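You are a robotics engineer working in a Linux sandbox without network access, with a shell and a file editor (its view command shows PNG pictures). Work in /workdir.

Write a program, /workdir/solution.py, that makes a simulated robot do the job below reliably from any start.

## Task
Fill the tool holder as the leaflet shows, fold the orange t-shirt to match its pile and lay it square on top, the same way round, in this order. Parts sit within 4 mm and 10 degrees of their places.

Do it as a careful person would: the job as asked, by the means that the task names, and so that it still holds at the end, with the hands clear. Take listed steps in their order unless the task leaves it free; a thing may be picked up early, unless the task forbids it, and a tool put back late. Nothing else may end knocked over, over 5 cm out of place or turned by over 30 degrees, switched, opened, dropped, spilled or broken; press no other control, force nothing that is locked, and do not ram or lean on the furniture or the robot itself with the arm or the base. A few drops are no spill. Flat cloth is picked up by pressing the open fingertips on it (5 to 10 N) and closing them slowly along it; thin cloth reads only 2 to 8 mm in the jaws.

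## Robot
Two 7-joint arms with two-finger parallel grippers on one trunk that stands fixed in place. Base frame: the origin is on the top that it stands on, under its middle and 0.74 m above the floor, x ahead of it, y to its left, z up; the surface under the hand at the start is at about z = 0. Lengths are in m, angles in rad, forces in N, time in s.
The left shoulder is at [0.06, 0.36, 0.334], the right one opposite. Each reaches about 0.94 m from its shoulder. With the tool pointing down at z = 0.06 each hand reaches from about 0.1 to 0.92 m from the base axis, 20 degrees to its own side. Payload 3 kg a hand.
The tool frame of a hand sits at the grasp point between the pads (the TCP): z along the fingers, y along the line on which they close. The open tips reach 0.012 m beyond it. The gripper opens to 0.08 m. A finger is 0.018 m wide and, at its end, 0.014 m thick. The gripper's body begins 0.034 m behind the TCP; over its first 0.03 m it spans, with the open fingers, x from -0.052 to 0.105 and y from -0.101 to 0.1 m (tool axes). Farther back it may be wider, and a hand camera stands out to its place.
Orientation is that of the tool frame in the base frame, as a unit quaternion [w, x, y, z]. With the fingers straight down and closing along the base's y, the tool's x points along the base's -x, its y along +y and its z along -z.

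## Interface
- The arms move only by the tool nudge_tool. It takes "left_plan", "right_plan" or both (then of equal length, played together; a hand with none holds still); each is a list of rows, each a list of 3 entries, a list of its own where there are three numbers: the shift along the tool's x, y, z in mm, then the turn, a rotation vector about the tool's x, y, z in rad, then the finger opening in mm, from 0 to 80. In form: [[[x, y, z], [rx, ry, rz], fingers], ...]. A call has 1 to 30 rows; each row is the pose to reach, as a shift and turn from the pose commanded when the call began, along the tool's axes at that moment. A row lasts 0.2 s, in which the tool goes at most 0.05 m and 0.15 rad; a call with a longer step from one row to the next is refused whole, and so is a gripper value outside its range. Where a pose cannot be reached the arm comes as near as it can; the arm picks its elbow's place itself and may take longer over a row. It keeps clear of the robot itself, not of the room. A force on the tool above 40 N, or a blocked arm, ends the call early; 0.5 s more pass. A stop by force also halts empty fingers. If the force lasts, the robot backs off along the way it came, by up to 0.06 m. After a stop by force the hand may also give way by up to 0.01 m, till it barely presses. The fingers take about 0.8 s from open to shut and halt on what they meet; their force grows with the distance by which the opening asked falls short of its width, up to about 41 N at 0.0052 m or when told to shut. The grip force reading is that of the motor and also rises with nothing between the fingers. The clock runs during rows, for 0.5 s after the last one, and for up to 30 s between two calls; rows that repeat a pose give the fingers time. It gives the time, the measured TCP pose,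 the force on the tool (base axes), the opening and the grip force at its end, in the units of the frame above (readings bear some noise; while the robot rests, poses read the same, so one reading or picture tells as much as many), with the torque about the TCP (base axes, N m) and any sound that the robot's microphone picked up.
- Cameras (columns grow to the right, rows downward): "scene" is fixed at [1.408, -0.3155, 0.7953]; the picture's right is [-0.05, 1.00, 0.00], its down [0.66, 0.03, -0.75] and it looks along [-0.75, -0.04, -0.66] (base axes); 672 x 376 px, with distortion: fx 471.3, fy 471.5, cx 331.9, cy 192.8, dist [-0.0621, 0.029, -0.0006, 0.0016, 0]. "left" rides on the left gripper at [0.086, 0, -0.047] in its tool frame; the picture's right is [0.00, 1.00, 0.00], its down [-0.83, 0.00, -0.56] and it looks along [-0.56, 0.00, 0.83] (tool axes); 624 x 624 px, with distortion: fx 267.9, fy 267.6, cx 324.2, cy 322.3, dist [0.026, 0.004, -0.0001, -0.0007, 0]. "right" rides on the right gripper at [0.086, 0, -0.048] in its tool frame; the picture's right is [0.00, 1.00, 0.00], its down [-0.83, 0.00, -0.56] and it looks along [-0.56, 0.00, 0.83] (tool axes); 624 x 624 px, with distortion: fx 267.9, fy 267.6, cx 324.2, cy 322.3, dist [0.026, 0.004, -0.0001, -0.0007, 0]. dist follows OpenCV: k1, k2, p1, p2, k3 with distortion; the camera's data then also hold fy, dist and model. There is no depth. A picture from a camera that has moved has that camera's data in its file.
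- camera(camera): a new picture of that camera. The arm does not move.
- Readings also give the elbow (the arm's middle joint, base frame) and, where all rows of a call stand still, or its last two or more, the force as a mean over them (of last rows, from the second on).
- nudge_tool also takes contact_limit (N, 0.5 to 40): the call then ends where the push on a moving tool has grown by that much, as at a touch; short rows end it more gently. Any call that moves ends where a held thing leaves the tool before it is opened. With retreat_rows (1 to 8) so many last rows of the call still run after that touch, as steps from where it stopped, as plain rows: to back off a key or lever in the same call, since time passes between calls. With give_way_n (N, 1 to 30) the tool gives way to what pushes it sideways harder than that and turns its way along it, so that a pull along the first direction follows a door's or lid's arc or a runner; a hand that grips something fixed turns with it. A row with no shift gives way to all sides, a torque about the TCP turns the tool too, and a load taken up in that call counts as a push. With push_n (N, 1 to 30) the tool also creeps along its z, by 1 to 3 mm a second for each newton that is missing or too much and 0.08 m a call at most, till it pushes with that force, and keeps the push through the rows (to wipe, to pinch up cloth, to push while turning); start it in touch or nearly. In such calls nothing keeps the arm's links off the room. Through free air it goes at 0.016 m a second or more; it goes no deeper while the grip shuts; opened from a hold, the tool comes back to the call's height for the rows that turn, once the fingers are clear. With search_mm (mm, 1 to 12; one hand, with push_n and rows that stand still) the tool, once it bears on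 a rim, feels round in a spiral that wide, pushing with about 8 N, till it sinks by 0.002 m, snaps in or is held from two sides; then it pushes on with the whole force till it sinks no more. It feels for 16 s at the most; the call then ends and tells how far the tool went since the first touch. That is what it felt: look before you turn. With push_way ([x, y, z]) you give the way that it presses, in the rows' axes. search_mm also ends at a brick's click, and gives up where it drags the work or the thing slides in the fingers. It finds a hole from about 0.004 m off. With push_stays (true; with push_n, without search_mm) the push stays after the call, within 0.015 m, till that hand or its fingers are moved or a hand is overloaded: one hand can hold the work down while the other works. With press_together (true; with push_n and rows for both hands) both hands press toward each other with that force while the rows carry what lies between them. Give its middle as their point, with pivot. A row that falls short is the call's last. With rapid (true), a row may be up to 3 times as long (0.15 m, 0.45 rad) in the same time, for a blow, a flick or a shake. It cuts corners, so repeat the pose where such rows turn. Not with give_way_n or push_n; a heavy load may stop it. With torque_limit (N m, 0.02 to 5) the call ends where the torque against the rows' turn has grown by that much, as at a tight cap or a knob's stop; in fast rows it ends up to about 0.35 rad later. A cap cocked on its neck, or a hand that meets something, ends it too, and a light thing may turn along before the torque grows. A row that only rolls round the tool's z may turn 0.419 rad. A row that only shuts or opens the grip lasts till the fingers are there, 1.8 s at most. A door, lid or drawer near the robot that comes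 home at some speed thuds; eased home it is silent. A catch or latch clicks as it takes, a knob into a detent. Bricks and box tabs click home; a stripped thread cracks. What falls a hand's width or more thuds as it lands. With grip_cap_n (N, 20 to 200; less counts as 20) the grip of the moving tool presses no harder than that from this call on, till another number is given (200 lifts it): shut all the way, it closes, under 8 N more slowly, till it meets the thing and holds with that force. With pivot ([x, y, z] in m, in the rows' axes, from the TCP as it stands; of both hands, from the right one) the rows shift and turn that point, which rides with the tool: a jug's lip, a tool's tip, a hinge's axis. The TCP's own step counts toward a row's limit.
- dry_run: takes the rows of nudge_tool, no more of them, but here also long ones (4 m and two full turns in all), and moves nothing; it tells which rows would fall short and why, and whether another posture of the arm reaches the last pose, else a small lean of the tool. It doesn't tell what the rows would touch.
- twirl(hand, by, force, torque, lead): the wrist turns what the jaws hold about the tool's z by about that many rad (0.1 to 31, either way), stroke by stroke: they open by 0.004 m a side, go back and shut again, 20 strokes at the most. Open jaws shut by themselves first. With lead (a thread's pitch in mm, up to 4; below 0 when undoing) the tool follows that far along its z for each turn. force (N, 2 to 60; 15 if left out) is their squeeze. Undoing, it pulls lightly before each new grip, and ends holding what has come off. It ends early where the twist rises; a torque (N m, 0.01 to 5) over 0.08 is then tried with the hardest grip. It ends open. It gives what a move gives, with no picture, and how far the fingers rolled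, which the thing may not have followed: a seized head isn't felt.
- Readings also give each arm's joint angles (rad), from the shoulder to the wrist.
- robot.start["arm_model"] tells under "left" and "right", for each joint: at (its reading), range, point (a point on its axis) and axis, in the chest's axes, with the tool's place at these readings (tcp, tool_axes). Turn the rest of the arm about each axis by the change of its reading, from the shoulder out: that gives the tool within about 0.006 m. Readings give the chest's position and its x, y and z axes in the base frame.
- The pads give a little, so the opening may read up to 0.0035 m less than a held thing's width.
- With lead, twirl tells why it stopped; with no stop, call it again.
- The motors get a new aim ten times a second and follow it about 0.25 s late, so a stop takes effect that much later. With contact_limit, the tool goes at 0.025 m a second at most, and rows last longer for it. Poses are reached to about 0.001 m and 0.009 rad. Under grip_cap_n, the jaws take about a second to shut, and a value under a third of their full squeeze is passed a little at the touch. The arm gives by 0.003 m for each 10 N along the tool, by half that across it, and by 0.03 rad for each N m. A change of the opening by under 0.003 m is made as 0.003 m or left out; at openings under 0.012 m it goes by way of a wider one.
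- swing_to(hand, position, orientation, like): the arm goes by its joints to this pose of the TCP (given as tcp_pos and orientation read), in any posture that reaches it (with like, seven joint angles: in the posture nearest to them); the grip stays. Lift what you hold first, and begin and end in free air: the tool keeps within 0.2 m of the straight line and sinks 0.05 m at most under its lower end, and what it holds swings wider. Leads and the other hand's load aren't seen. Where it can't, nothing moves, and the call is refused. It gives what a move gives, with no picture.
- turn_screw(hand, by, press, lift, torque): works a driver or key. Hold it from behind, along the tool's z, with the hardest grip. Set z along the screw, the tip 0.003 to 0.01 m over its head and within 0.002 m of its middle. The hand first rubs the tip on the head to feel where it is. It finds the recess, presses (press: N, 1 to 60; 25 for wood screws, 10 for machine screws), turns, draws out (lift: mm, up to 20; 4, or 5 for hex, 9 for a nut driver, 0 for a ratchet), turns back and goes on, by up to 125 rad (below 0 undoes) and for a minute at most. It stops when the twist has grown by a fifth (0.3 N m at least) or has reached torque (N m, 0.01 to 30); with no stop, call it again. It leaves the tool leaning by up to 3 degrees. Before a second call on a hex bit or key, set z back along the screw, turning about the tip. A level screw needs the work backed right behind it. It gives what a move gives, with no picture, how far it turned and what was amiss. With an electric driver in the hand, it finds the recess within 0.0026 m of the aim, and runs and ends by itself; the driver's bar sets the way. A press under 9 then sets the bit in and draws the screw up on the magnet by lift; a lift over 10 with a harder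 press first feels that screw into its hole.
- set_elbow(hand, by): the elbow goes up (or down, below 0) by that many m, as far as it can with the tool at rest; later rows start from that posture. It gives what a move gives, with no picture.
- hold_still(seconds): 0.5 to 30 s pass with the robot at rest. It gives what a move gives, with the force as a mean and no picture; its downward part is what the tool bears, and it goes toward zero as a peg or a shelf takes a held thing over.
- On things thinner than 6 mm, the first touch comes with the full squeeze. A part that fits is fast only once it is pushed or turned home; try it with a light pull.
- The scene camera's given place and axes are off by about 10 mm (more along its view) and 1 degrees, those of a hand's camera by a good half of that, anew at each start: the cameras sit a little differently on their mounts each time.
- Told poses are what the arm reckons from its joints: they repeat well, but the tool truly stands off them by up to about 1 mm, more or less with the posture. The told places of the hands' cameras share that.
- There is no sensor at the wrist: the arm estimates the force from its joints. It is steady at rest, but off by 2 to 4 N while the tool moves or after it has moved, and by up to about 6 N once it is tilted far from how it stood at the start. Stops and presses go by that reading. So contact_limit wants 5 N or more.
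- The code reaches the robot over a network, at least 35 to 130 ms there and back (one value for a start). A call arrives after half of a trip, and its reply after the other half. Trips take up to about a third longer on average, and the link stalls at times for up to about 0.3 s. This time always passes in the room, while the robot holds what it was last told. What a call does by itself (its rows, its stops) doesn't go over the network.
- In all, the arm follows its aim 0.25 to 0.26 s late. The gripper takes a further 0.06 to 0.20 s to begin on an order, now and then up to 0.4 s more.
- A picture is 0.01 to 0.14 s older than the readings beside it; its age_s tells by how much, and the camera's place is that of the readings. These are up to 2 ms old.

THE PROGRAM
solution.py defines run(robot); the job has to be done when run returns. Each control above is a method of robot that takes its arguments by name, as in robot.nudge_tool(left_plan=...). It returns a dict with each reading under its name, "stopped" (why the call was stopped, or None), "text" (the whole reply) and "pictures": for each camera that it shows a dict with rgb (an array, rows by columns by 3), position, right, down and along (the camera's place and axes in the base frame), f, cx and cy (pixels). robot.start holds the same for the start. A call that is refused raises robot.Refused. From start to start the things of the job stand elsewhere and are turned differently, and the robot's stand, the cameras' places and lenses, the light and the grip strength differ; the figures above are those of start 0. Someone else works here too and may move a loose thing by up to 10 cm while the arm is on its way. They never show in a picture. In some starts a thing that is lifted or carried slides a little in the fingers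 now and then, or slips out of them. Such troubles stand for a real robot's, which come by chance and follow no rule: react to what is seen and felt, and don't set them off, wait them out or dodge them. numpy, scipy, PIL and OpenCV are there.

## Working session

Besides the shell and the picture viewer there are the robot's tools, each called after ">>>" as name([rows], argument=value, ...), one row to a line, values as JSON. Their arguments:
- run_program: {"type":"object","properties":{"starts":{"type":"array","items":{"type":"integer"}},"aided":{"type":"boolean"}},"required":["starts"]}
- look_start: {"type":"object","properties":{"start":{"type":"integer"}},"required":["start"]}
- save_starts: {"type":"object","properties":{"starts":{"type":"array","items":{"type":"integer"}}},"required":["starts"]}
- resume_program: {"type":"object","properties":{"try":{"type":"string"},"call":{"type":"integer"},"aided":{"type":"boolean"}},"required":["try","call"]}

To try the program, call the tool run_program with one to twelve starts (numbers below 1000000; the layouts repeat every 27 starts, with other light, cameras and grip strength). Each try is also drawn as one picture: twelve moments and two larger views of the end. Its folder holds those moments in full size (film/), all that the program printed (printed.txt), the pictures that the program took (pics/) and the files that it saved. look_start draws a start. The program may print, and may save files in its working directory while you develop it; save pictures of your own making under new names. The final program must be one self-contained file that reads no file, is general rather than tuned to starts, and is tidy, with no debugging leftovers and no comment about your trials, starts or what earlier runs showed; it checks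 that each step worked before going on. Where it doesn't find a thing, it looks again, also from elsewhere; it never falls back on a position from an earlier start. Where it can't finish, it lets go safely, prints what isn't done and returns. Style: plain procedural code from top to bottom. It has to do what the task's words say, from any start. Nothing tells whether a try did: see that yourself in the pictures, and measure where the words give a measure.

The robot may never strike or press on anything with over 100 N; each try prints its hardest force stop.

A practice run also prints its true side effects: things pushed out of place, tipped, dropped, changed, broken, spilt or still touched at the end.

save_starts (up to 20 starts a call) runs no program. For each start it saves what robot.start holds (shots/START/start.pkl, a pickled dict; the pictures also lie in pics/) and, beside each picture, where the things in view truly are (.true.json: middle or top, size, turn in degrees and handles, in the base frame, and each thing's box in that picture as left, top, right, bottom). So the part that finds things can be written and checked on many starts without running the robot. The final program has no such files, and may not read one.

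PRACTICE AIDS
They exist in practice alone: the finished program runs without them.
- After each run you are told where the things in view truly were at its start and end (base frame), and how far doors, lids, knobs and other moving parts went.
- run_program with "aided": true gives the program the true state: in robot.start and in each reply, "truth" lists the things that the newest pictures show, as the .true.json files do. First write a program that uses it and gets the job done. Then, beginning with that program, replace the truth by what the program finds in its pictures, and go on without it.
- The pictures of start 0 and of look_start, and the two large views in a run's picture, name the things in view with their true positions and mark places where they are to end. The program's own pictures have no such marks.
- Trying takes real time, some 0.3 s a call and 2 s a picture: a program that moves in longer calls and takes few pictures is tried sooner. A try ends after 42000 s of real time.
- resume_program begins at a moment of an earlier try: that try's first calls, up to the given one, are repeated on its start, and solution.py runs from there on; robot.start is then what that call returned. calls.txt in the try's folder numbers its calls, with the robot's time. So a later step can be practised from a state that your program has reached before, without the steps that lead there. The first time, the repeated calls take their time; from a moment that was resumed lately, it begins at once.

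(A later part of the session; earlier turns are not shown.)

```bash
cd /workdir; cat src/a_motion.py src/e_cloth.py
```

```text
"""Fills the tool holder as the leaflet shows, then folds the t-shirt and lays it on its pile."""
import re
import time
from functools import cache
from itertools import product

import cv2
import numpy as np
from scipy.ndimage import gaussian_filter1d, map_coordinates
from scipy.optimize import least_squares, minimize
from scipy.spatial import ConvexHull
from scipy.spatial.transform import Rotation

UP = np.array([0.0, 0.0, 1.0])
HANDS = ('left', 'right')
NOW = {}     # the newest readings
GRIP = {}    # the opening last asked of each hand, in mm
KNOWN = {}   # what has been measured so far
PLACES = {}  # where each tool was last seen, as (foot, axes)
DONE = []    # the steps that are done and checked


# ---------------------------------------------------------------- geometry

def turn(axis, degrees):
    return Rotation.from_rotvec(np.radians(degrees) * np.asarray(axis, float) / np.linalg.norm(axis)).as_matrix()


def heading(direction):
    return np.degrees(np.arctan2(direction[1], direction[0]))


def down(yaw, lean=0.0):
    """Tool axes with the fingers down and the camera looking toward yaw; lean swings the fingers that way."""
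    return turn(UP, yaw) @ turn([0, 1, 0], -lean) @ np.diag([-1.0, 1.0, -1.0])


def angle_between(axes, other):
    return np.degrees(Rotation.from_matrix(axes.T @ other).magnitude())


def ramp(x, zero, one):
    return np.clip((x - zero) / (one - zero), 0, 1)


def grid(xs, ys):
    return np.dstack(np.meshgrid(xs, ys))


def at_height(points, z):
    return np.concatenate([points[..., :2], np.full(points.shape[:-1] + (1,), z)], -1)


def ring(radius, z, corners=20):
    w = np.arange(corners) * 2 * np.pi / corners
    return np.c_[radius * np.cos(w), radius * np.sin(w), np.full(corners, z)]


# ---------------------------------------------------------------- the arms' shape and joints

def hand_boxes(opening):
    """Fingers, palm, camera, mounts and flange as (low corner, high corner) in the tool frame."""
    y = opening / 2000
    finger = np.array([[[-0.009, y, -0.009], [0.009, y + 0.014, 0.012]],
                       [[-0.01, y + 0.002, -0.02], [0.01, y + 0.02, -0.009]],
                       [[-0.011, y + 0.004, -0.036], [0.011, y + 0.027, -0.02]]])
    body = [[[-0.021, -0.102, -0.16], [0.021, 0.102, -0.034]], [[0.07, -0.015, -0.087], [0.11, 0.015, -0.036]],
            [[0.02, -0.008, -0.1], [0.08, 0.008, -0.07]], [[-0.052, -0.021, -0.11], [-0.02, 0.021, -0.042]],
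            [[-0.046, -0.046, -0.24], [0.046, 0.046, -0.108]]]
    return np.concatenate([finger, np.sort(finger * [1, -1, 1], 1), body])


def box_corners(box):
    return np.array(np.meshgrid(*box.T)).reshape(3, -1).T


def hand_room(places, axes, opening, cloud):
    """For each pose, the gap between the hand and a cloud of points; below 0 where they overlap."""
    cloud = cloud[np.linalg.norm(cloud - places.mean(0), axis=1) < 0.27 + np.ptp(places, axis=0).max()]
    local = ((cloud - places[:, None]) @ axes).astype(np.float32).transpose(2, 0, 1)
    gaps = [np.max([np.maximum(a - x, x - b) for x, a, b in zip(local, low, high)], 0).min(1, initial=1)
            for low, high in hand_boxes(opening).astype(np.float32)]
    return np.min(gaps, 0)


def lowest_point(axes, opening):
    """How far the hand reaches below its grasp point."""
    return -min((box_corners(box) @ axes[2]).min() for box in hand_boxes(opening))


def shoulder_of(hand):
    """The spot on the bench under an arm's shoulder."""
    return at_height(np.array(KNOWN['arms'][hand]['point'][0]), 0)


def chain(hand, q):
    """Tool places, tool axes, joint points and joint axes for a stack of postures."""
    model = KNOWN['arms'][hand]
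    axes, shift = np.tile(np.eye(3), (len(q), 1, 1)), np.tile(NOW['chest position'], (len(q), 1))
    points, hinges = [], []
    for point, hinge, change in zip(np.array(model['point']), np.array(model['axis']), (q - model['at']).T):
        points.append(axes @ point + shift)
        hinges.append(axes @ hinge)
        axes = axes @ Rotation.from_rotvec(change[:, None] * hinge / np.linalg.norm(hinge)).as_matrix()
        shift = points[-1] - axes @ point
    return axes @ model['tcp'] + shift, axes @ np.transpose(model['tool_axes']), np.stack(points, 1), np.stack(hinges, 1)


def arm_room(hand, q, cloud):
    """For each posture, the gap between the elbow, forearm or wrist and a cloud of points or the bench."""
    tips, tool, points, hinges = chain(hand, q)
    elbow, wrist, side = points[:, 3], points[:, 5], hinges[:, 5] * 0.06
    balls = np.stack([elbow, (2 * elbow + wrist) / 3, (elbow + 2 * wrist) / 3, wrist + side, wrist - side,
                      tips - 0.21 * tool[:, :, 2]], 1)
    squares = (balls ** 2).sum(2)[..., None] - 2 * balls @ cloud.T + (cloud ** 2).sum(1)
    return np.minimum(np.sqrt(abs(squares.min((1, 2)))), balls[..., 2].min(1)) - 0.065


def joint_range(hand):
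    low, high = np.array(KNOWN['arms'][hand]['range']).T
    low[3] = 0.45  # a straighter elbow gains no reach
    return low, high


def strain(hand, q):
    low, high = joint_range(hand)
    near_stops = np.maximum(0.4 - np.minimum(q - low, high - q), 0)
    return 10 * (near_stops ** 2).sum(-1) + 0.15 * q[..., 2] ** 2 + 0.02 * q[..., 4] ** 2


def solve(hand, places, axes, q, easing=45):
    """Postures that reach the poses, found from the postures q, and by how much they miss."""
    low, high = joint_range(hand)
    for k in range(easing + 15):
        tips, tool, points, hinges = chain(hand, q)
        miss = np.c_[places - tips, 0.3 * Rotation.from_matrix(axes @ tool.transpose(0, 2, 1)).as_rotvec()]
        rates = np.concatenate([np.cross(hinges, tips[:, None] - points), 0.3 * hinges], 2)
        free = np.clip(np.minimum(q - low, high - q) / 0.15, 0.02, 1)
        ease = 4 * free * (k < easing) * np.stack([strain(hand, q - d) - strain(hand, q + d) for d in np.eye(7) / 100], 1)
        weighted = rates * free[..., None]
        rest = miss[..., None] - rates.transpose(0, 2, 1) @ ease[..., None]
        step = ease + (weighted @ np.linalg.solve(rates.transpose(0, 2, 1) @ weighted + 2e-4 * np.eye(6), rest))[..., 0]
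        q = np.clip(q + step / np.maximum(1, abs(step).max(1, keepdims=True) / 0.3), low + 0.02, high - 0.02)
    return q, np.linalg.norm(miss, axis=1)


def postures(hand, places, axes, cloud):
    """The easiest posture for each pose and its cost; a cost over 2 means that the pose is out of reach."""
    model = KNOWN['arms'][hand]
    wrists = places - 0.21 * axes[:, :, 2] - model['point'][0]
    bearings = model['axis'][0][2] * np.arctan2(wrists[:, 1], wrists[:, 0])
    seeds = np.array([[-0.7 * swivel, 0.6, swivel, 1.7, -0.6 * swivel, 0.9, roll]
                      for swivel in (0, -0.8, 0.8) for roll in (-0.8, -2.9, 1.3)])
    q = (seeds + bearings[:, None, None] * np.eye(7)[0]).reshape(-1, 7)
    q, miss = solve(hand, places.repeat(len(seeds), 0), axes.repeat(len(seeds), 0), q)
    cost = strain(hand, q) + 2000 * np.maximum(miss - 5e-4, 0) + 2.5 * ramp(arm_room(hand, q, cloud), 0.02, 0)
    cost = cost.reshape(len(places), -1)
    return q.reshape(len(places), -1, 7)[np.arange(len(places)), cost.argmin(1)], cost.min(1)


# ---------------------------------------------------------------- moving

def pose(hand):
    axes = Rotation.from_quat(np.roll(NOW[hand + '_orientation'], -1)).as_matrix()
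    return np.array(NOW[hand + '_tcp_pos']), axes


def plans_for(paths):
    """Paths of (place, axes, opening) rows as the robot takes them."""
    plans = {}
    for hand, path in paths.items():
        origin, frame = pose(hand)
        plans[hand + '_plan'] = [[((place - origin) @ frame * 1000).tolist(), Rotation.from_matrix(frame.T @ axes).as_rotvec().tolist(),
                                  min(float(opening), 80)] for place, axes, opening in path]
    return plans


def play(robot, paths, **options):
    """Runs paths of (place, axes, opening) rows, one for each hand. Tells whether they ran to their end."""
    for first in range(0, len(next(iter(paths.values()))), 30):
        parts = {hand: path[first:first + 30] for hand, path in paths.items()}
        NOW.update(robot.nudge_tool(**plans_for(parts), **options))
        GRIP.update({hand: min(part[-1][2], 80) for hand, part in parts.items()})
        if NOW['stopped'] or max(np.linalg.norm(pose(hand)[0] - part[-1][0]) for hand, part in parts.items()) > 0.015:
            return False
    return True


def rows_in_reach(robot, paths):
    """For each hand, how many rows of its path it can follow before it falls short."""
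    reply = robot.dry_run(**plans_for(paths))
    firsts = {hand: re.search(r'row (\d+)', reply.get(hand + ' hand would fall short', '')) for hand in paths}
    return {hand: int(first[1]) - 1 if first else len(paths[hand]) for hand, first in firsts.items()}


def rows_through(ways, step):
    """Even rows from where the hands are through their (place, axes, opening) way points."""
    paths = {hand: [(*pose(hand), GRIP[hand])] for hand in ways}
    for goals in zip(*ways.values()):
        legs = [(path[-1], goal) for path, goal in zip(paths.values(), goals)]
        count = 1 + int(max(max(np.linalg.norm(b[0] - a[0]) / step, angle_between(a[1], b[1]) / 7) for a, b in legs))
        for path, (a, b) in zip(paths.values(), legs):
            twist = Rotation.from_matrix(a[1].T @ b[1]).as_rotvec()
            path += [(a[0] + t * (b[0] - a[0]), a[1] @ Rotation.from_rotvec(t * twist).as_matrix(), b[2])
                     for t in np.arange(1, count + 1) / count]
    return {hand: path[1:] for hand, path in paths.items()}


def move(robot, hand, place, axes=None, opening=None, step=0.03, **options):
    goal = place, pose(hand)[1] if axes is None else axes, GRIP[hand] if opening is None else opening
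    return play(robot, rows_through({hand: [goal]}, step), **options)


def set_fingers(robot, hand, opening):
    return play(robot, {hand: [(*pose(hand), opening)]})


def rise(robot, hand, z):
    place = pose(hand)[0]
    return place[2] > z - 0.005 or move(robot, hand, at_height(place, z))


def swing(robot, hand, q):
    """Goes straight through the joints' angles to a posture, in shorter swings if a long one is refused."""
    start = np.array(NOW[hand + '_joint angles'])
    return swing_in_parts(robot, hand, start, q, 3)


def swing_in_parts(robot, hand, start, q, halvings):
    (place,), (axes,) = chain(hand, q[None])[:2]
    quaternion = np.roll(Rotation.from_matrix(axes).as_quat(), 1)
    if abs(q - start).max() < 2 or not halvings:
        try:
            NOW.update(robot.swing_to(hand=hand, position=place.tolist(), orientation=quaternion.tolist(), like=q.tolist()))
            return not NOW['stopped']
        except robot.Refused:
            if not halvings:
                return False
    middle = (start + q) / 2
    return swing_in_parts(robot, hand, start, middle, halvings - 1) and swing_in_parts(robot, hand, middle, q, halvings - 1)


def travel(robot, hand, place, axes, cloud, q=None, load=None):
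    """Goes to a pose in free air, as low as the things in the cloud allow; load holds points of what is carried."""
    if q is None:
        q = postures(hand, place[None], axes[None], cloud)[0][0]
    origin, frame = pose(hand)
    load = np.zeros((1, 3)) if load is None else load
    for z in np.arange(0.06, 0.4, 0.03):
        ends = np.array([at_height(p, max(p[2], z)) for p in (origin, place)])
        first, last = solve(hand, ends, np.array([frame, axes]), np.array([NOW[hand + '_joint angles'], q]), 5)[0]
        way = np.linspace(first, last, 25)
        places, turns = chain(hand, way)[:2]
        carried = (load @ turns.transpose(0, 2, 1) + places[:, None]).reshape(-1, 3)
        room = min(hand_room(places, turns, 80, cloud).min(), arm_room(hand, way, cloud).min(), carried[:, 2].min() - 0.01,
                   np.linalg.norm(carried[::7, None] - cloud, axis=2).min())
        if room > 0.018:
            break
    return rise(robot, hand, z) and swing(robot, hand, last) and move(robot, hand, place, axes)


# ---------------------------------------------------------------- finding the shirt and its pile

# A shirt's frame has x from the collar toward the hem or the fold, and y to the left of that.
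PILE_TOP = 0.042
PARKED = np.array([0.4, 0.55, 0.25])  # where the left hand is out of the way and out of sight


def on_level(picture, pixels, z):
    lens = np.array([[picture['f'], 0, picture['cx']], [0, picture['fy'], picture['cy']], [0, 0, 1]])
    rays = cv2.undistortPoints(pixels.astype(float), lens, np.array(picture['dist']))[:, 0] @ picture['axes'][:2] + picture['axes'][2]
    return picture['place'] + rays * (z - picture['place'][2]) / rays[:, 2:]


def area(outline):
    return cv2.contourArea(outline[:, :2].astype(np.float32))


def orange_patches(picture, z):
    """The large orange things, taken to lie at the height z, as (outline, whether it is wholly in view)."""
    warm = tones(picture['rgb'])[..., 0] - KNOWN['bench'][0]
    core = cv2.morphologyEx((warm * picture['free'] > 1.4).astype(np.uint8), cv2.MORPH_OPEN, np.ones((3, 3)))
    contours = cv2.findContours(cv2.dilate(core, np.ones((3, 3))) & (warm > 0.8), cv2.RETR_EXTERNAL, cv2.CHAIN_APPROX_NONE)[0]
    patches = [(on_level(picture, pixels, z), sample(picture['free'], pixels).min() > 0.9) for pixels in contours if len(pixels) > 100]
    return [(outline, whole) for outline, whole in patches if 0.015 < area(outline) < 0.4 and np.linalg.norm(outline.mean(0)) < 0.9]


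def square_frames(outline):
    """The four frames that line up with most of an outline's edges."""
    steps = np.roll(outline, -8, 0) - np.roll(outline, 8, 0)
    yaws = np.arange(0, 90, 0.25)
    yaw = yaws[np.exp(4 * np.cos(4 * np.radians(heading(steps.T) - yaws[:, None]))).sum(1).argmax()]
    return [turn(UP, yaw + 90 * k) for k in range(4)]


def frame_like(outline, axes):
    return min(square_frames(outline), key=lambda frame: angle_between(frame, axes))


def farthest(points, x, y):
    return points[(points[:, :2] @ [x, y]).argmax()]


def bounds(outline, axes):
    """The middle and the size of the box round an outline."""
    low, high = np.percentile(outline @ axes, [1.5, 98.5], axis=0)
    return axes @ (low + high) / 2, (high - low)[:2]


def ink_map(picture, middle, axes, half):
    """The dark lines, of the print and the seams, on a level patch round a point; a pixel is 2 mm."""
    red = np.log(cv2.GaussianBlur(picture['rgb'][..., 0].astype(np.float32), (0, 0), 0.8) + 4)
    spots = middle + at_height(grid(*[np.arange(-count, count + 1) * 0.002 for count in np.round(half / 0.002)]), 0) @ axes.T
    ink = sample(cv2.morphologyEx(red, cv2.MORPH_BLACKHAT, np.ones((7, 7))), project(picture, spots))
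    return cv2.GaussianBlur(np.minimum(ink, 0.4), (0, 0), 1.5), spots


def print_middle(picture, outline):
    """The middle of the dark print on a folded shirt, which lies toward its fold."""
    middle = outline.mean(0)
    spots = (middle + np.linspace(0.1, 0.85, 30)[:, None, None] * (outline - middle))
    red = np.log(cv2.GaussianBlur(picture['rgb'][..., 0].astype(np.float32), (0, 0), 1) + 4)
    ink = sample(cv2.morphologyEx(red, cv2.MORPH_BLACKHAT, np.ones((9, 9))), project(picture, spots))
    return spots[ink > np.percentile(ink, 95)].mean(0)


def park_left(robot):
    if np.linalg.norm(pose('left')[0] - PARKED) > 0.05:
        travel(robot, 'left', PARKED, down(30), obstacles())


def look_down(robot, spot, z, yaw):
    """The outline of the orange thing nearest to a spot, from straight above it; looks again where it is cut off."""
    set_fingers(robot, 'right', 80)
    for height, slant in ((0.45, 0), (0.45, 0), (0.5, 30), (0.5, -30)):
        hand = down(yaw + slant, -17)
        park_left(robot)
        travel(robot, 'right', at_height(spot, height) - hand @ [0.086, 0, -0.048], hand, obstacles())
        picture = photo(robot)
        patches = orange_patches(picture, z)
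        if patches:
            outline, whole = min(patches, key=lambda patch: np.linalg.norm((patch[0].mean(0) - spot)[:2]))
            if whole and np.linalg.norm((outline.mean(0) - spot)[:2]) < 0.05:
                return outline, picture
            spot = outline.mean(0)
    raise RuntimeError('the shirt or its pile was not found')


def hull_of(outline):
    """Evenly spread points on an outline's convex hull."""
    corners = outline[ConvexHull(outline[:, :2]).vertices]
    return np.vstack([np.linspace(a, b, 1 + int(np.linalg.norm(b - a) / 0.0015), endpoint=False)
                      for a, b in zip(corners, np.roll(corners, -1, 0))])


def find_shirts(robot):
    """Notes roughly where the pile lies, and gives the shirt's middle."""
    for x, y, yaw in ((0.5, -0.1, 45), (0.35, 0.0, 0), (0.5, -0.25, 90), (0.3, -0.15, 45)):
        travel(robot, 'right', np.array([x, y, 0.42]), down(yaw, -20), obstacles())
        patches = sorted((outline for outline, _ in orange_patches(photo(robot), 0.02)), key=area)
        if len(patches) > 1:
            KNOWN['pile'] = patches[-2].mean(0), None, None
            return patches[-1].mean(0)
    raise RuntimeError('the shirt and its pile were not found')


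def measure_pile(robot):
    """Notes the pile's middle, frame and size."""
    outline, picture = look_down(robot, KNOWN['pile'][0], PILE_TOP - 0.008, 0)
    outline = hull_of(outline)
    axes = max(square_frames(outline), key=lambda frame: frame[:, 0] @ (print_middle(picture, outline) - outline.mean(0)))
    middle, size = bounds(outline, axes)
    KNOWN['pile'] = at_height(middle, 0), axes, size


def measure_shirt(robot, spot, like, z):
    """The middle of the shirt's collar, its frame and its outline in that frame; like is about the frame expected."""
    outline, KNOWN['picture'] = look_down(robot, spot, z, 45)
    if like is None:
        like = max(square_frames(outline), key=lambda frame: np.sum(outline @ frame[:, 0] > (outline @ frame[:, 0]).max() - 0.015))
    axes = frame_like(outline, like)
    collar = at_height(farthest(outline @ axes, -1, 0.15) + farthest(outline @ axes, -1, -0.15), 0) / 2
    local = outline @ axes - collar
    return axes @ collar, axes, local


def middle_of(shirt):
    origin, axes, outline = shirt
    return at_height(origin + axes @ bounds(outline, np.eye(3))[0], 0)
```

```bash
cd /workdir; cat src/f_shirt.py src/z_run.py; cat tmp/dev_x.py; cat tmp/res.sh tmp/full.sh tmp/fullv.sh
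```

```text
# ---------------------------------------------------------------- handling cloth

def go(robot, ways, step=0.03):
    return play(robot, rows_through(ways, step))


def holds_cloth(hand):
    return 0.0008 < NOW[hand + '_width'] < 0.015


def release(robot, hands):
    """Opens the hands where they are and lifts them off the cloth."""
    go(robot, {hand: [(*pose(hand), 30), (pose(hand)[0] + 0.05 * UP, pose(hand)[1], 45)] for hand in hands})


def pinch_rows(point, outward, axes, bite, thickness, depth):
    """Rows in which the inner finger holds the cloth down, a bite from its edge, and the outer one scoops it up."""
    slope, opening = thickness / (bite + 0.015), bite + 0.012
    tilt, rows = turn(np.cross(UP, outward), np.degrees(slope)), []
    for width in np.linspace(opening, 0, 9):
        z = lowest_point(axes, 0) + max(thickness, slope * (width + 0.014)) - depth
        rows.append((at_height(point - bite * outward, z) + tilt @ outward * width / 2, tilt @ axes, 1000 * width))
    return [(rows[0][0] + z * UP, *rows[0][1:]) for z in (0.05, 0.028, 0.014, 0.008, 0.005, 0.003, 0.0015, 0)] + rows + rows[-1:] * 2


def pinch_edges(robot, edges, thickness, depth):
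    """Pinches the cloth's edge at each hand's (point, outward direction, tool axes, bite). Tells whether all hold cloth."""
    empty = sorted(edges, reverse=True)
    for _ in range(4):
        paths = {hand: pinch_rows(*edges[hand], thickness, depth) for hand in empty}
        for hand, ((place, axes, opening), *_) in paths.items():
            set_fingers(robot, hand, opening)
            if not travel(robot, hand, place, axes, obstacles()):
                raise RuntimeError('the shirt is out of reach')
        if play(robot, paths):
            empty = [hand for hand in empty if not holds_cloth(hand)]
            thickness *= 0.7
        if not empty:
            return True
        release(robot, empty)
    release(robot, edges)
    return False


def bow(start, end, height, count):
    """Rows that take a shut hand in a bow from one (place, axes) to another."""
    twist = Rotation.from_matrix(end[1] @ start[1].T).as_rotvec()
    return [(start[0] + (end[0] - start[0]) * (1 - np.cos(np.pi * t)) / 2 + height * np.sin(np.pi * t) * UP,
             Rotation.from_rotvec(t * twist).as_matrix() @ start[1], 0) for t in np.arange(1, count + 1) / count]


def stroke_rows(place, axes, forward, length):
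    """Rows that let go, stroke forward and back away upward while the front finger stays put."""
    rows = [(place, axes, 15)] + [(place + part * length * forward, axes, 25) for part in (0.1, 0.3, 0.55, 0.8, 1)]
    return rows + [(place + (length - back) * forward + z * UP, axes, opening)
                   for back, z, opening in ((0.003, 0.01, 31), (0.013, 0.025, 51), (0.025, 0.042, 75), (0.03, 0.06, 75))]


def stroke_out(robot, forward, length):
    """Lets go and strokes the pinched edge flat in each hand's forward direction, as far as that hand reaches."""
    lengths = dict.fromkeys(forward, length)
    while True:
        paths = {hand: stroke_rows(*pose(hand), forward[hand], lengths[hand]) for hand in forward}
        short = [hand for hand, count in rows_in_reach(robot, paths).items() if count < len(paths[hand]) and lengths[hand] > 0]
        if not short:
            return play(robot, paths)
        lengths.update({hand: max(lengths[hand] - 0.006, 0) for hand in short})


def slide(robot, spot, z, way):
    """Presses the open fingertips on the cloth at a spot and takes it through (shift, yaw) way points."""
    hand = down(way[0][1])
    set_fingers(robot, 'right', 80)
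    if not travel(robot, 'right', at_height(spot, z + 0.055), hand, obstacles()):
        raise RuntimeError('the shirt is out of reach')
    move(robot, 'right', at_height(spot, z + 0.028))
    move(robot, 'right', at_height(spot, z + 0.004), step=0.004, contact_limit=6)
    start = pose('right')[0] - 0.0005 * UP
    play(robot, rows_through({'right': [(start + shift, down(yaw), 80) for shift, yaw in way]}, 0.015), push_n=7)
    rise(robot, 'right', z + 0.07)


# ---------------------------------------------------------------- folding the shirt

def turn_in_flap(robot, shirt, side, corners, creases):
    """Takes the corners over their creases, and slides the shirt until its other side is free to take. Gives the slide."""
    origin, axes, outline = shirt
    outward, bite = side * axes[:, 1], 0.025
    hands = {'left': axes @ down(0), 'right': axes @ down(0, -15)}
    if not pinch_edges(robot, {hand: (origin + axes @ corners[hand], outward, hands[hand], bite) for hand in corners}, 0.003, 0.0015):
        return 0
    hands['right'], paths = axes @ down(0, -30), {}
    for hand in corners:
        reach = max(side * corners[hand][1] - bite - creases[hand], 0.015)
        end = at_height(pose(hand)[0] - 2 * reach * outward, 0.024 if hand == 'left' else 0.028 - 0.004 * side)
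        paths[hand] = bow((pose(hand)[0] + 0.006 * UP, pose(hand)[1]), (end, hands[hand]), 0.72 * reach, 14)
    play(robot, paths)
    to_hem = np.linalg.norm((origin + axes @ farthest(outline, 1, -side) - shoulder_of('left'))[:2])
    to_holder = ((origin + axes @ farthest(outline, 0, -side) - on_holder(box_corners(np.array([-BLOCK, BLOCK])))) @ axes[:, 1]).min()
    shift = max(to_hem - 0.765, 0.12 - to_holder, 0)
    if shift:
        ends = {hand: at_height(paths[hand][-1][0], lowest_point(hands[hand], 0) + 0.004) for hand in corners}
        go(robot, {hand: [(ends[hand] + way, hands[hand], 0) for way in (0, shift * axes[:, 1], shift * axes[:, 1] + 0.008 * UP)]
                   for hand in corners}, 0.012)
    stroke_out(robot, dict.fromkeys(corners, -outward), 0.045)
    return shift


def fold_side(robot, shirt, side):
    """Folds the left (1) or right (-1) side in over the back, to half the pile's width."""
    half = KNOWN['pile'][2][1] / 2
    creases = {'left': half - 0.003, 'right': half + 0.006}
    for attempt in range(4):
        origin, axes, outline = shirt
        corners = {'left': farthest(outline, 1, side) - [0.015, 0, 0], 'right': farthest(outline[outline[:, 0] < 0.28], 0, side) + [0.006, 0, 0]}
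        corners = {hand: corner for hand, corner in corners.items() if side * corner[1] > half + 0.02}
        if not corners:
            return shirt
        if attempt < 3:
            shift = turn_in_flap(robot, shirt, side, corners, creases)
            shirt = measure_shirt(robot, origin + axes @ [0.22, shift - 0.03 * (side + 1), 0], axes, 0.004)
    raise RuntimeError('a side of the shirt would not fold in')


def draw_from_base(robot, shirt):
    """Slides the strip along until there is room for the hands between its collar and the right arm's base."""
    for _ in range(3):
        origin, axes, _ = shirt
        lacking = 0.217 - (origin - shoulder_of('right')) @ axes[:, 0]
        if lacking < 0.006:
            return shirt
        yaw = heading(axes[:, 0])
        slide(robot, origin + 0.36 * axes[:, 0], 0.004, [(0, yaw), (lacking * axes[:, 0], yaw)])
        shirt = measure_shirt(robot, middle_of(shirt) + lacking * axes[:, 0], axes, 0.005)
    raise RuntimeError('the shirt would not slide')


def fold_collar(robot, shirt):
    """Takes the strip by its shoulders and lays them on its hem, so that the front comes up."""
    bite, length = 0.031, KNOWN['pile'][2][0]
    for _ in range(3):
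        origin, axes, outline = shirt
        along, upper = axes[:, 0], outline[outline[:, 0] < 0.1]
        hands = {'left': axes @ down(-90, 14), 'right': axes @ down(90, 14)}
        ys = {'left': upper[:, 1].max() - 0.021, 'right': upper[:, 1].min() + 0.021}
        spots = {hand: np.array([upper[abs(upper[:, 1] - y) < 0.004, 0].min(), y, 0]) for hand, y in ys.items()}
        if not pinch_edges(robot, {hand: (origin + axes @ spots[hand], -along, hands[hand], bite) for hand in HANDS}, 0.0035, 0.002):
            shirt = measure_shirt(robot, middle_of(shirt), axes, 0.005)
            continue
        ways, last = {}, {'left': turn([0, 1, 0], 30) @ down(-90, 18), 'right': turn([0, 1, 0], 20) @ down(90, 5)}
        for hand in HANDS:
            start, reach = pose(hand)[0] + 0.008 * UP, length + 0.018 - spots[hand][0] - bite
            end = at_height(start + axes @ [2 * reach, 0.05 * ys[hand] + 0.007, 0], 0.036), axes @ last[hand]
            ways[hand] = bow((start, pose(hand)[1]), end, 0.7 * reach, 20)
        go(robot, ways, 0.035)
        stroke_out(robot, dict.fromkeys(HANDS, along), 0.03)
        shirt = measure_shirt(robot, origin + 0.37 * along, turn(UP, 180) @ axes, 0.015)
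        if abs(np.ptp(shirt[2][:, 0]) - length) < 0.04:
            return shirt
        break
    raise RuntimeError('the shirt would not fold in half')


def turn_round(robot, shirt):
    """Slides the folded shirt before its pile and turns it the same way round."""
    middle, square, _ = KNOWN['pile']
    along = turn(UP, 180) @ shirt[1][:, 0]
    goal = middle - 0.33 * square[:, 1]
    goal -= max((goal - middle_of(shirt)) @ along + 0.06, 0) * along
    for _ in range(3):
        spot = middle_of(shirt)
        spin = (heading(square[:, 0]) - heading(shirt[1][:, 0]) + 90) % 360 - 90
        if abs(spin) < 15 and np.linalg.norm(goal - spot) < 0.04:
            return shirt
        first = min(215 - 1.05 * spin, 45)
        slide(robot, spot, 0.01, [(0, first)] + [(goal - spot, first + part * spin) for part in (0.1, 0.58, 1.05)])
        shirt = measure_shirt(robot, goal, square, 0.015)
    raise RuntimeError('the folded shirt would not turn')


def outward_of(axes):
    """The level direction in which a hand's fingers open."""
    level = at_height(axes[:, 1], 0)
    return level / np.linalg.norm(level)


def right_landing(place):
    """The right hand's axes, turned as little as may be, for stroking at a place clear of the post and the left arm."""
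    square, post = KNOWN['pile'][1], camera_post()
    base = shoulder_of('left') + np.vstack([ring(0.098, z, 60) for z in np.arange(0.08, 0.33, 0.01)])
    turns = np.array(list(product((8, 16, 24, 30), (5, 12, 20), (-8, 0, 8, 16))))
    hands = np.array([square @ turn(UP, yaw) @ turn([1, 0, 0], roll) @ down(0, lean) for yaw, roll, lean in turns])
    ends = np.array([place + 0.038 * outward_of(hand) for hand in hands])
    q = solve('right', ends, hands, np.tile(NOW['right_joint angles'], (len(hands), 1)), 20)[0]
    rooms = [hand_room(ends, hands, 25, base), arm_room('right', q, shoulder_of('left')[None] + NOW['chest position']) - 0.132,
             hand_room(ends, hands, 25, post) - 0.015, arm_room('right', q, post) - 0.02]
    k = np.argmin(abs(turns - [8, 0, -4]) @ [1, 0.5, 0.4] - [1500, 1500, 3000, 1500] @ np.minimum(rooms, 0))
    return hands[k]


def landing_ways(starts, spots, short):
    """Way points that draw the pinched spots from their start poses to their places on the pile, or short of them.

    The hands turn so as to pass the camera post, each other and the left arm's base.
    """
    middle, square, _ = KNOWN['pile']
    ends = {hand: middle + square @ (spots[hand] + [0, -short, PILE_TOP + 0.033]) for hand in HANDS}
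    left = square @ turn(UP, 20) @ turn([0, 1, 0], 15) @ down(-90, -45)
    turns = {'left': (left, left), 'right': (square @ turn(UP, 14) @ turn([1, 0, 0], 10) @ down(0, -10), right_landing(ends['right']))}
    ways = {}
    for hand, (passing, last) in turns.items():
        start, frame = starts[hand]
        steps = [(-0.25, 0.035, passing), (-0.09, 0.035, passing), (-0.03, 0.028, last), (0, 0, last)]
        ways[hand] = [(start + 0.02 * UP + 0.005 * square[:, 1], frame, 0)] + [(ends[hand] + square @ [0, y, z], axes, 0) for y, z, axes in steps]
    return ways


def brush_out(robot, spot, forward):
    """Brushes out the ridge that a pinch has left, with the shut fingertips just clear of the shirt that lies on a spot."""
    hand = pose('right')[1]
    start = spot + (0.02 + lowest_point(hand, 0)) * UP
    move(robot, 'right', start + 0.05 * UP)
    set_fingers(robot, 'right', 0)
    if move(robot, 'right', start, hand, step=0.01, contact_limit=8):
        path = rows_through({'right': [(start + 0.065 * forward, hand, 0)]}, 0.005)['right']
        play(robot, {'right': path[:max(rows_in_reach(robot, {'right': path})['right'], 1)]})
    move(robot, 'right', pose('right')[0] + 0.035 * UP - 0.008 * forward)


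def land_on_pile(robot, spots, width):
    """Draws the pinched shirt over the pile as far as there is room, and lets go with one hand after the other."""
    middle, square, _ = KNOWN['pile']
    least = max(0.111 + width / 2 - (shoulder_of('left') - middle) @ square[:, 1], 0)
    for short in least + np.arange(0, 0.025, 0.005):
        ways = landing_ways({hand: pose(hand) for hand in HANDS}, spots, short)
        if all(count == len(ways[hand]) for hand, count in rows_in_reach(robot, ways).items()):
            break
    go(robot, ways, 0.02)
    stroke_out(robot, {'left': square[:, 0]}, 0.04)
    move(robot, 'left', pose('left')[0] + square @ [0.1, -0.15, 0.05])
    stroke_out(robot, {'right': outward_of(pose('right')[1])}, 0.04)
    brush_out(robot, middle + square @ (spots['right'] + [0, -short - 0.015, PILE_TOP]), square[:, 1])
    move(robot, 'right', pose('right')[0] + square @ [0.06, -0.1, 0.07])


def draw_onto_pile(robot, shirt):
    """Takes the folded shirt by the two corners next to the pile and draws it up on top."""
    for bite, least in ((0.052, 0.0068), (0.058, 0.0062), (0.058, 0.003)):
        origin, axes, outline = shirt
        middle, (length, width) = bounds(outline, np.eye(3))
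        x, y = middle[0] + 0.036 - length / 2, middle[1] + width / 2 - 0.034
        points = {'left': [outline[abs(outline[:, 1] - y) < 0.01, 0].max(), y, 0], 'right': [x, outline[abs(outline[:, 0] - x) < 0.01, 1].max(), 0]}
        hands, bites = {'left': axes @ down(-72, -35), 'right': axes @ down(8, -8)}, {'left': 0.037, 'right': bite}
        outward = {hand: outward_of(hands[hand]) for hand in HANDS}
        edges = {hand: (origin + axes @ points[hand], outward[hand], hands[hand], bites[hand]) for hand in HANDS}
        if pinch_edges(robot, edges, 0.009, 0.0025):
            if NOW['right_width'] > least:
                land_on_pile(robot, {hand: at_height((pose(hand)[0] - middle_of(shirt)) @ axes, 0) for hand in HANDS}, width)
                return shirt
            for hand in HANDS:  # too thin a pinch has missed the lower half
                move(robot, hand, pose(hand)[0] + 0.011 * UP)
                stroke_out(robot, {hand: outward[hand]}, 0.04)
        shirt = measure_shirt(robot, middle_of(shirt), axes, 0.015)
    raise RuntimeError('the folded shirt could not be taken up')


def offset_on_pile(picture, pattern, size):
    """Where the pattern of the shirt's front shows on the pile, as (likeness, shift in the pile's frame, turn)."""
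    middle, square, _ = KNOWN['pile']
    matches = []
    for yaw in range(-25, 26):
        ink, spots = ink_map(picture, middle + (PILE_TOP + 0.013) * UP, square @ turn(UP, yaw), size / 2 + 0.08)
        _, likeness, _, (column, row) = cv2.minMaxLoc(cv2.matchTemplate(ink, pattern, cv2.TM_CCOEFF_NORMED))
        matches.append((likeness, at_height((spots[row + pattern.shape[0] // 2, column + pattern.shape[1] // 2] - middle) @ square, 0), yaw))
    return max(matches, key=lambda match: match[0])


def check_on_pile(robot, shirt):
    """Looks whether the shirt lies square on the pile; shirt is how it lay before it was drawn up."""
    middle, square, pile_size = KNOWN['pile']
    size = bounds(shirt[2], np.eye(3))[1]
    pattern = ink_map(KNOWN['picture'], middle_of(shirt) + 0.013 * UP, shirt[1], size / 2 - 0.015)[0]
    outline, picture = look_down(robot, middle, PILE_TOP, 0)
    likeness, shift, yaw = offset_on_pile(picture, pattern, size)
    overhang = (abs((outline - middle) @ square)[:, :2] - pile_size / 2).max()
    if likeness < 0.4 or (abs(shift[:2]) + abs(size - pile_size) / 2).max() > 0.025 or abs(yaw) > 10 or overhang > 0.025:
        raise RuntimeError('the shirt does not lie square on the pile')


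# ---------------------------------------------------------------- the job

def clear_hands(robot):
    """Sets down what the hands still hold, opens them and lifts them clear."""
    for hand in HANDS:
        if GRIP[hand] == 0 and NOW[hand + '_width'] > 0.0008:
            place, axes = pose(hand)
            move(robot, hand, at_height(place, min(place[2], lowest_point(axes, 0) + 0.01)), step=0.005, contact_limit=6)
            set_fingers(robot, hand, 1000 * NOW[hand + '_width'] + 15)
    for hand in HANDS:
        rise(robot, hand, 0.2)


def run(robot):
    NOW.update(robot.start)
    GRIP.update(left=80, right=80)
    KNOWN.update(arms=robot.start['arm_model'], mount=np.zeros(6))
    try:
        move(robot, 'left', np.array([0.45, 0.3, 0.3]))
        find_holder(robot)
        for name in SEATS:
            seat_tool(robot, name)
        spot = find_shirts(robot)
        measure_pile(robot)
        shirt = measure_shirt(robot, spot, None, 0.003)
        shirt = fold_side(robot, shirt, 1)
        shirt = fold_side(robot, shirt, -1)
        shirt = draw_from_base(robot, shirt)
        shirt = fold_collar(robot, shirt)
        DONE.append('folding the shirt')
        measure_pile(robot)
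        shirt = turn_round(robot, shirt)
        shirt = draw_onto_pile(robot, shirt)
        check_on_pile(robot, shirt)
        print('The holder is filled and the shirt lies folded on its pile.')
    except (RuntimeError, robot.Refused) as trouble:
        undone = [step for step in (*SEATS, 'folding the shirt', 'laying it on the pile') if step not in DONE]
        print(f'Stopped: {trouble}. Not done: {", ".join(undone)}.')
        clear_hands(robot)

def brush(robot, x, pts):
    middle, square, size = KNOWN['pile']
    set_fingers(robot, 'right', 0)
    travel(robot, 'right', middle + square @ [x, -0.22, 0.12], square @ down(8, -8), obstacles())
    go(robot, {'right': [(middle + square @ [x, -0.04, 0.12], square @ turn(UP, 14) @ turn([1, 0, 0], 10) @ down(0, -10), 0)]})
    hand = right_landing(middle + square @ [x, Y0, 0.075])
    way = [(middle + square @ [x, Y0 + y, PILE_TOP + z + lowest_point(hand, 0)], hand, 0) for y, z in pts]
    go(robot, {'right': [(at_height(way[0][0], 0.12), hand, 0), way[0]]}, 0.015)
    path = rows_through({'right': way[1:]}, 0.005)
    n = rows_in_reach(robot, path)['right']; log('reach', n, len(path['right']))
    play(robot, {'right': path['right'][:n]})
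    move(robot, 'right', pose('right')[0] + 0.035 * UP - 0.008 * square[:, 1])
    move(robot, 'right', pose('right')[0] + square @ [0.06, -0.1, 0.05])

def run(robot):
    global Y0
    robot, shirt = _load(robot)
    m, sq, _ = KNOWN['pile']
    Y0 = (pose('right')[0] - m) @ sq[:, 1] - 0.01
    move(robot, 'right', pose('right')[0] + sq @ [0.06, -0.1, 0.05])
    views(robot, '0'); report('0')
    brush(robot, -0.075, [(-0.005, 0.042), (0.025, 0.026), (0.05, 0.018)])
    views(robot, '1'); report('1')
#!/bin/bash
cd /workdir; cat src/[a-z]_*.py tmp/dev_log.py tmp/dev_res.py $1 > solution.py; python3 -c "import ast;ast.parse(open('solution.py').read())"
#!/bin/bash
cd /workdir; cat src/[a-z]_*.py tmp/dev_log.py > solution.py; printf '_run = run\ndef run(robot): _run(_wrap(robot))\n' >> solution.py; python3 -c "import ast;ast.parse(open('solution.py').read())"
#!/bin/bash
cd /workdir; cat src/[a-z]_*.py tmp/dev_log.py > solution.py; sed -n '/^def top_view/,$p' tmp/dev_res.py >> solution.py
printf '_run = run\ndef run(robot):\n    robot = _wrap(robot); _run(robot)\n    if "folding the shirt" in DONE: views(robot, "end")\n' >> solution.py; python3 -c "import ast;ast.parse(open('solution.py').read())"
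```

```bash
cd /workdir; cat tmp/dev_log.py tmp/dev_res.py; cat tmp/side.py; ls runs | tail -40; grep -c . solution.py
```

```text
import pickle, builtins, sys
LOG = []; CALLS = [0]
np.set_printoptions(precision=4, suppress=True, linewidth=200)
def log(*a): builtins.print(*a, file=open('log.txt', 'a'))
def _stack():
    f, names = sys._getframe(2), []
    while f and f.f_code.co_name != 'run':
        if f.f_code.co_name not in ('play', 'swing_in_parts', 'g', 'photo'): names.append(f'{f.f_code.co_name}:{f.f_lineno}')
        f = f.f_back
    return '>'.join(names[::-1])
def _wrap(robot):
    class R:
        start, Refused = robot.start, robot.Refused
        def __getattr__(self, k):
            f = getattr(robot, k)
            def g(**kw):
                CALLS[0] += 1
                try: r = f(**kw)
                except robot.Refused as e:
                    log(CALLS[0], 'REFUSED', k, _stack(), str(e)[:200]); raise
                if k == 'camera': NOW['truth'] = r.get('truth', [])
                elif k != 'dry_run':
                    r.pop('truth', None)
                    hands = [h for h in HANDS if h + '_plan' in kw or kw.get('hand') == h]
                    log(CALLS[0], r['clock'], _stack(), *[f"| {h[0]} {r[h + '_tcp_pos']} F{r[h + '_contact_force']} w{r[h + '_width']}" for h in hands])
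                    if r['stopped']: log('      STOP' if 'contact_limit' not in kw else '      touch', r['stopped'][:600 if 'contact_limit' not in kw else 160])
                    extra = [l for l in r['text'].split('\n') if any(w in l for w in ('sound', 'heard', 'went', 'short', 'thud', 'click', 'reach'))]
                    if extra: log('      text', [e[:160] for e in extra])
                return r
            return g
    return R()

_photo = photo
def photo(robot):
    p = _photo(robot); f = sys._getframe(1)
    keep = {k: f.f_locals[k] for k in ('name', 'hold', 'inserted') if k in f.f_locals}
    tag = f.f_code.co_name
    pickle.dump(dict(picture={k: v for k, v in p.items() if k != 'free'}, now={k: v for k, v in NOW.items() if k != 'pictures'}, known=KNOWN, places=PLACES, done=DONE, tag=tag, call=CALLS[0], **keep), open('%02d_%s.pkl' % (len(LOG), tag), 'wb')); LOG.append(tag)
    log(CALLS[0], 'PHOTO', len(LOG) - 1, tag, keep.get('name'))
    return p
def _staged(name):
    f = globals()[name]
    def g(*a):
        shirt = f(*a); KNOWN['_shirt'] = shirt
        pickle.dump(dict(known=KNOWN), open('state_%03d_%s.pkl' % (CALLS[0], name), 'wb')); log('STATE', name, CALLS[0])
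        return shirt
    globals()[name] = g
for _n in ('measure_shirt', 'measure_pile'): _staged(_n)
def _init(robot):
    NOW.update(robot.start); GRIP.update({h: 1000 * NOW[h + '_width'] for h in HANDS})
    if 'arm_model' in robot.start: KNOWN.update(arms=robot.start['arm_model'], mount=np.zeros(6))
    return _wrap(robot)

import glob, os
def _load(robot):
    best = None
    for f in glob.glob('/workdir/runs/06[7-9]_*/log.txt') + glob.glob('/workdir/runs/0[7-9]*/log.txt'):
        if not glob.glob(os.path.dirname(f) + '/00_find_holder.pkl'): continue
        for line in open(f):
            w = line.split()
            m = re.search(r'\| ([lr]) (\[[^\]]*\])', line)
            if m and w[0].isdigit():
                hand = dict(l='left', r='right')[m[1]]
                d = abs(float(w[1]) - robot.start['clock']) / 200 + np.linalg.norm(np.array(eval(m[2])) - robot.start[hand + '_tcp_pos'])
                if best is None or d < best[0]: best = d, os.path.dirname(f), int(w[0])
    d, folder, call = best
    states = [f for f in sorted(glob.glob(folder + '/state_*')) if int(os.path.basename(f)[6:9]) <= call + 1]
    KNOWN.update(pickle.load(open(states[-1], 'rb'))['known'])
    shirts = [f for f in states if 'shirt' in f]
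    shirt = pickle.load(open(shirts[-1], 'rb'))['known']['_shirt'] if shirts else None
    log('RESUME', d, folder, call, states[-1])
    return _init(robot), shirt

def side_views(robot, tag):
    m, sq, _ = KNOWN['pile']; h = heading(sq[:, 0])
    travel(robot, 'right', m + sq @ [0.05, -0.3, 0.25], down(h + 45), obstacles())
    set_fingers(robot, 'left', 80)
    travel(robot, 'left', m + sq @ [0.2, 0, 0.135], down(h + 180, 35), obstacles())
    time.sleep(0.3)
    p = robot.camera(camera='left')['pictures']['left']
    pickle.dump((mounted(p, np.zeros(6)), KNOWN['pile']), open(f'side_{tag}_a.pkl', 'wb'))
    park_left(robot)
    set_fingers(robot, 'right', 80)
    travel(robot, 'right', m + sq @ [0, -0.19, 0.135], down(h + 90, 35), obstacles())
    pickle.dump((_photo(robot), KNOWN['pile']), open(f'side_{tag}_b.pkl', 'wb'))
    rise(robot, 'right', 0.25)

def top_view(robot, tag):
    outline, p = look_down(robot, KNOWN['pile'][0], PILE_TOP, 0)
    pickle.dump((p, KNOWN['pile']), open(f'side_{tag}_c.pkl', 'wb'))

def views(robot, tag):
    m, sq, _ = KNOWN['pile']; h = heading(sq[:, 0])
    rise(robot, 'right', 0.15)
    travel(robot, 'right', m + sq @ [0.05, -0.3, 0.25], down(h + 45), obstacles())
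    set_fingers(robot, 'left', 80)
    travel(robot, 'left', m + sq @ [0.22, 0, 0.145], down(h + 180, 35), obstacles())
    time.sleep(0.3)
    p = robot.camera(camera='left')['pictures']['left']
    pickle.dump((mounted(p, np.zeros(6)), KNOWN['pile']), open(f'side_{tag}_a.pkl', 'wb'))
    top_view(robot, tag)

def report(tag):
    m, sq, size = KNOWN['pile']
    for t in NOW.get('truth', []):
        if t['name'] == 'orange t-shirt':
            log('TRUTH', tag, {k: ((np.array(v) - m) @ sq).round(3).tolist() if np.shape(v)[-1:] == (3,) and k != 'size' else v for k, v in t.items() if k not in ('name', 'box')})
from sv import *
cells=[]
for r in sys.argv[1:]:
    for fa in sorted(glob.glob(f'/workdir/runs/{r}/side_*_a.pkl')):
        p,(m,sq,size)=pickle.load(open(fa,'rb'))
        g=grid(np.arange(-0.16,0.16,0.00068),np.arange(0.105,0.0,-0.00068))
        loc=np.dstack([0*g[...,0]-0.07,g[...,0],g[...,1]])
        im=sample(p['rgb'],project(p,m+loc@sq.T)); im=(255*(im/255.)**0.65).astype(np.uint8)
        for z in (0.05,0.06,0.07,0.08,0.09):
            y=int((0.105-z)/0.00068); im[y,::8]=(0,255,255); cv2.putText(im,'%.2f'%z,(2,y-2),0,0.35,(255,255,0))
        cv2.putText(im,fa.split('/')[-2]+' '+fa.split('/')[-1][5:-6],(45,15),0,0.55,(255,255,255),2); ims=[im]
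        try:
            p,_=pickle.load(open(fa[:-5]+'c.pkl','rb'))
            g=grid(np.arange(-0.16,0.16,0.00068),np.arange(-0.15,0.15,0.00068))
            loc=np.dstack([g[...,1],g[...,0],0*g[...,0]+0.055])
            im=sample(p['rgb'],project(p,m+loc@sq.T)); im=(255*(im/255.)**0.6).astype(np.uint8)
            for s in (-1,1):
                im[int((0.15+s*size[0]/2)/0.00068),::6]=(0,255,255); im[::6,int((0.16+s*size[1]/2)/0.00068)]=(0,255,255)
            im[::12,int(0.16/0.00068)]=(0,255,255)
            ims.append(im)
        except FileNotFoundError: pass
        cells.append(vcat(ims))
cv2.imwrite('/workdir/tmp/o.png',vcat([hcat(cells[i:i+4]) for i in range(0,len(cells),4)])[...,::-1])
064_start64
065_start64
066_start56
066_start57
066_start61
066_start64
066_start67
066_start68
066_start73
066_start74
067_start101
067_start76
067_start77
067_start78
067_start79
067_start80
067_start81
067_start84
067_start86
067_start88
067_start91
067_start94
068_start84
069_start101
070_start84
071_start101
072_start84
073_start101
074_start103
074_start107
074_start108
074_start109
074_start111
074_start112
074_start113
074_start114
074_start117
074_start119
074_start124
074_start126
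1236
```

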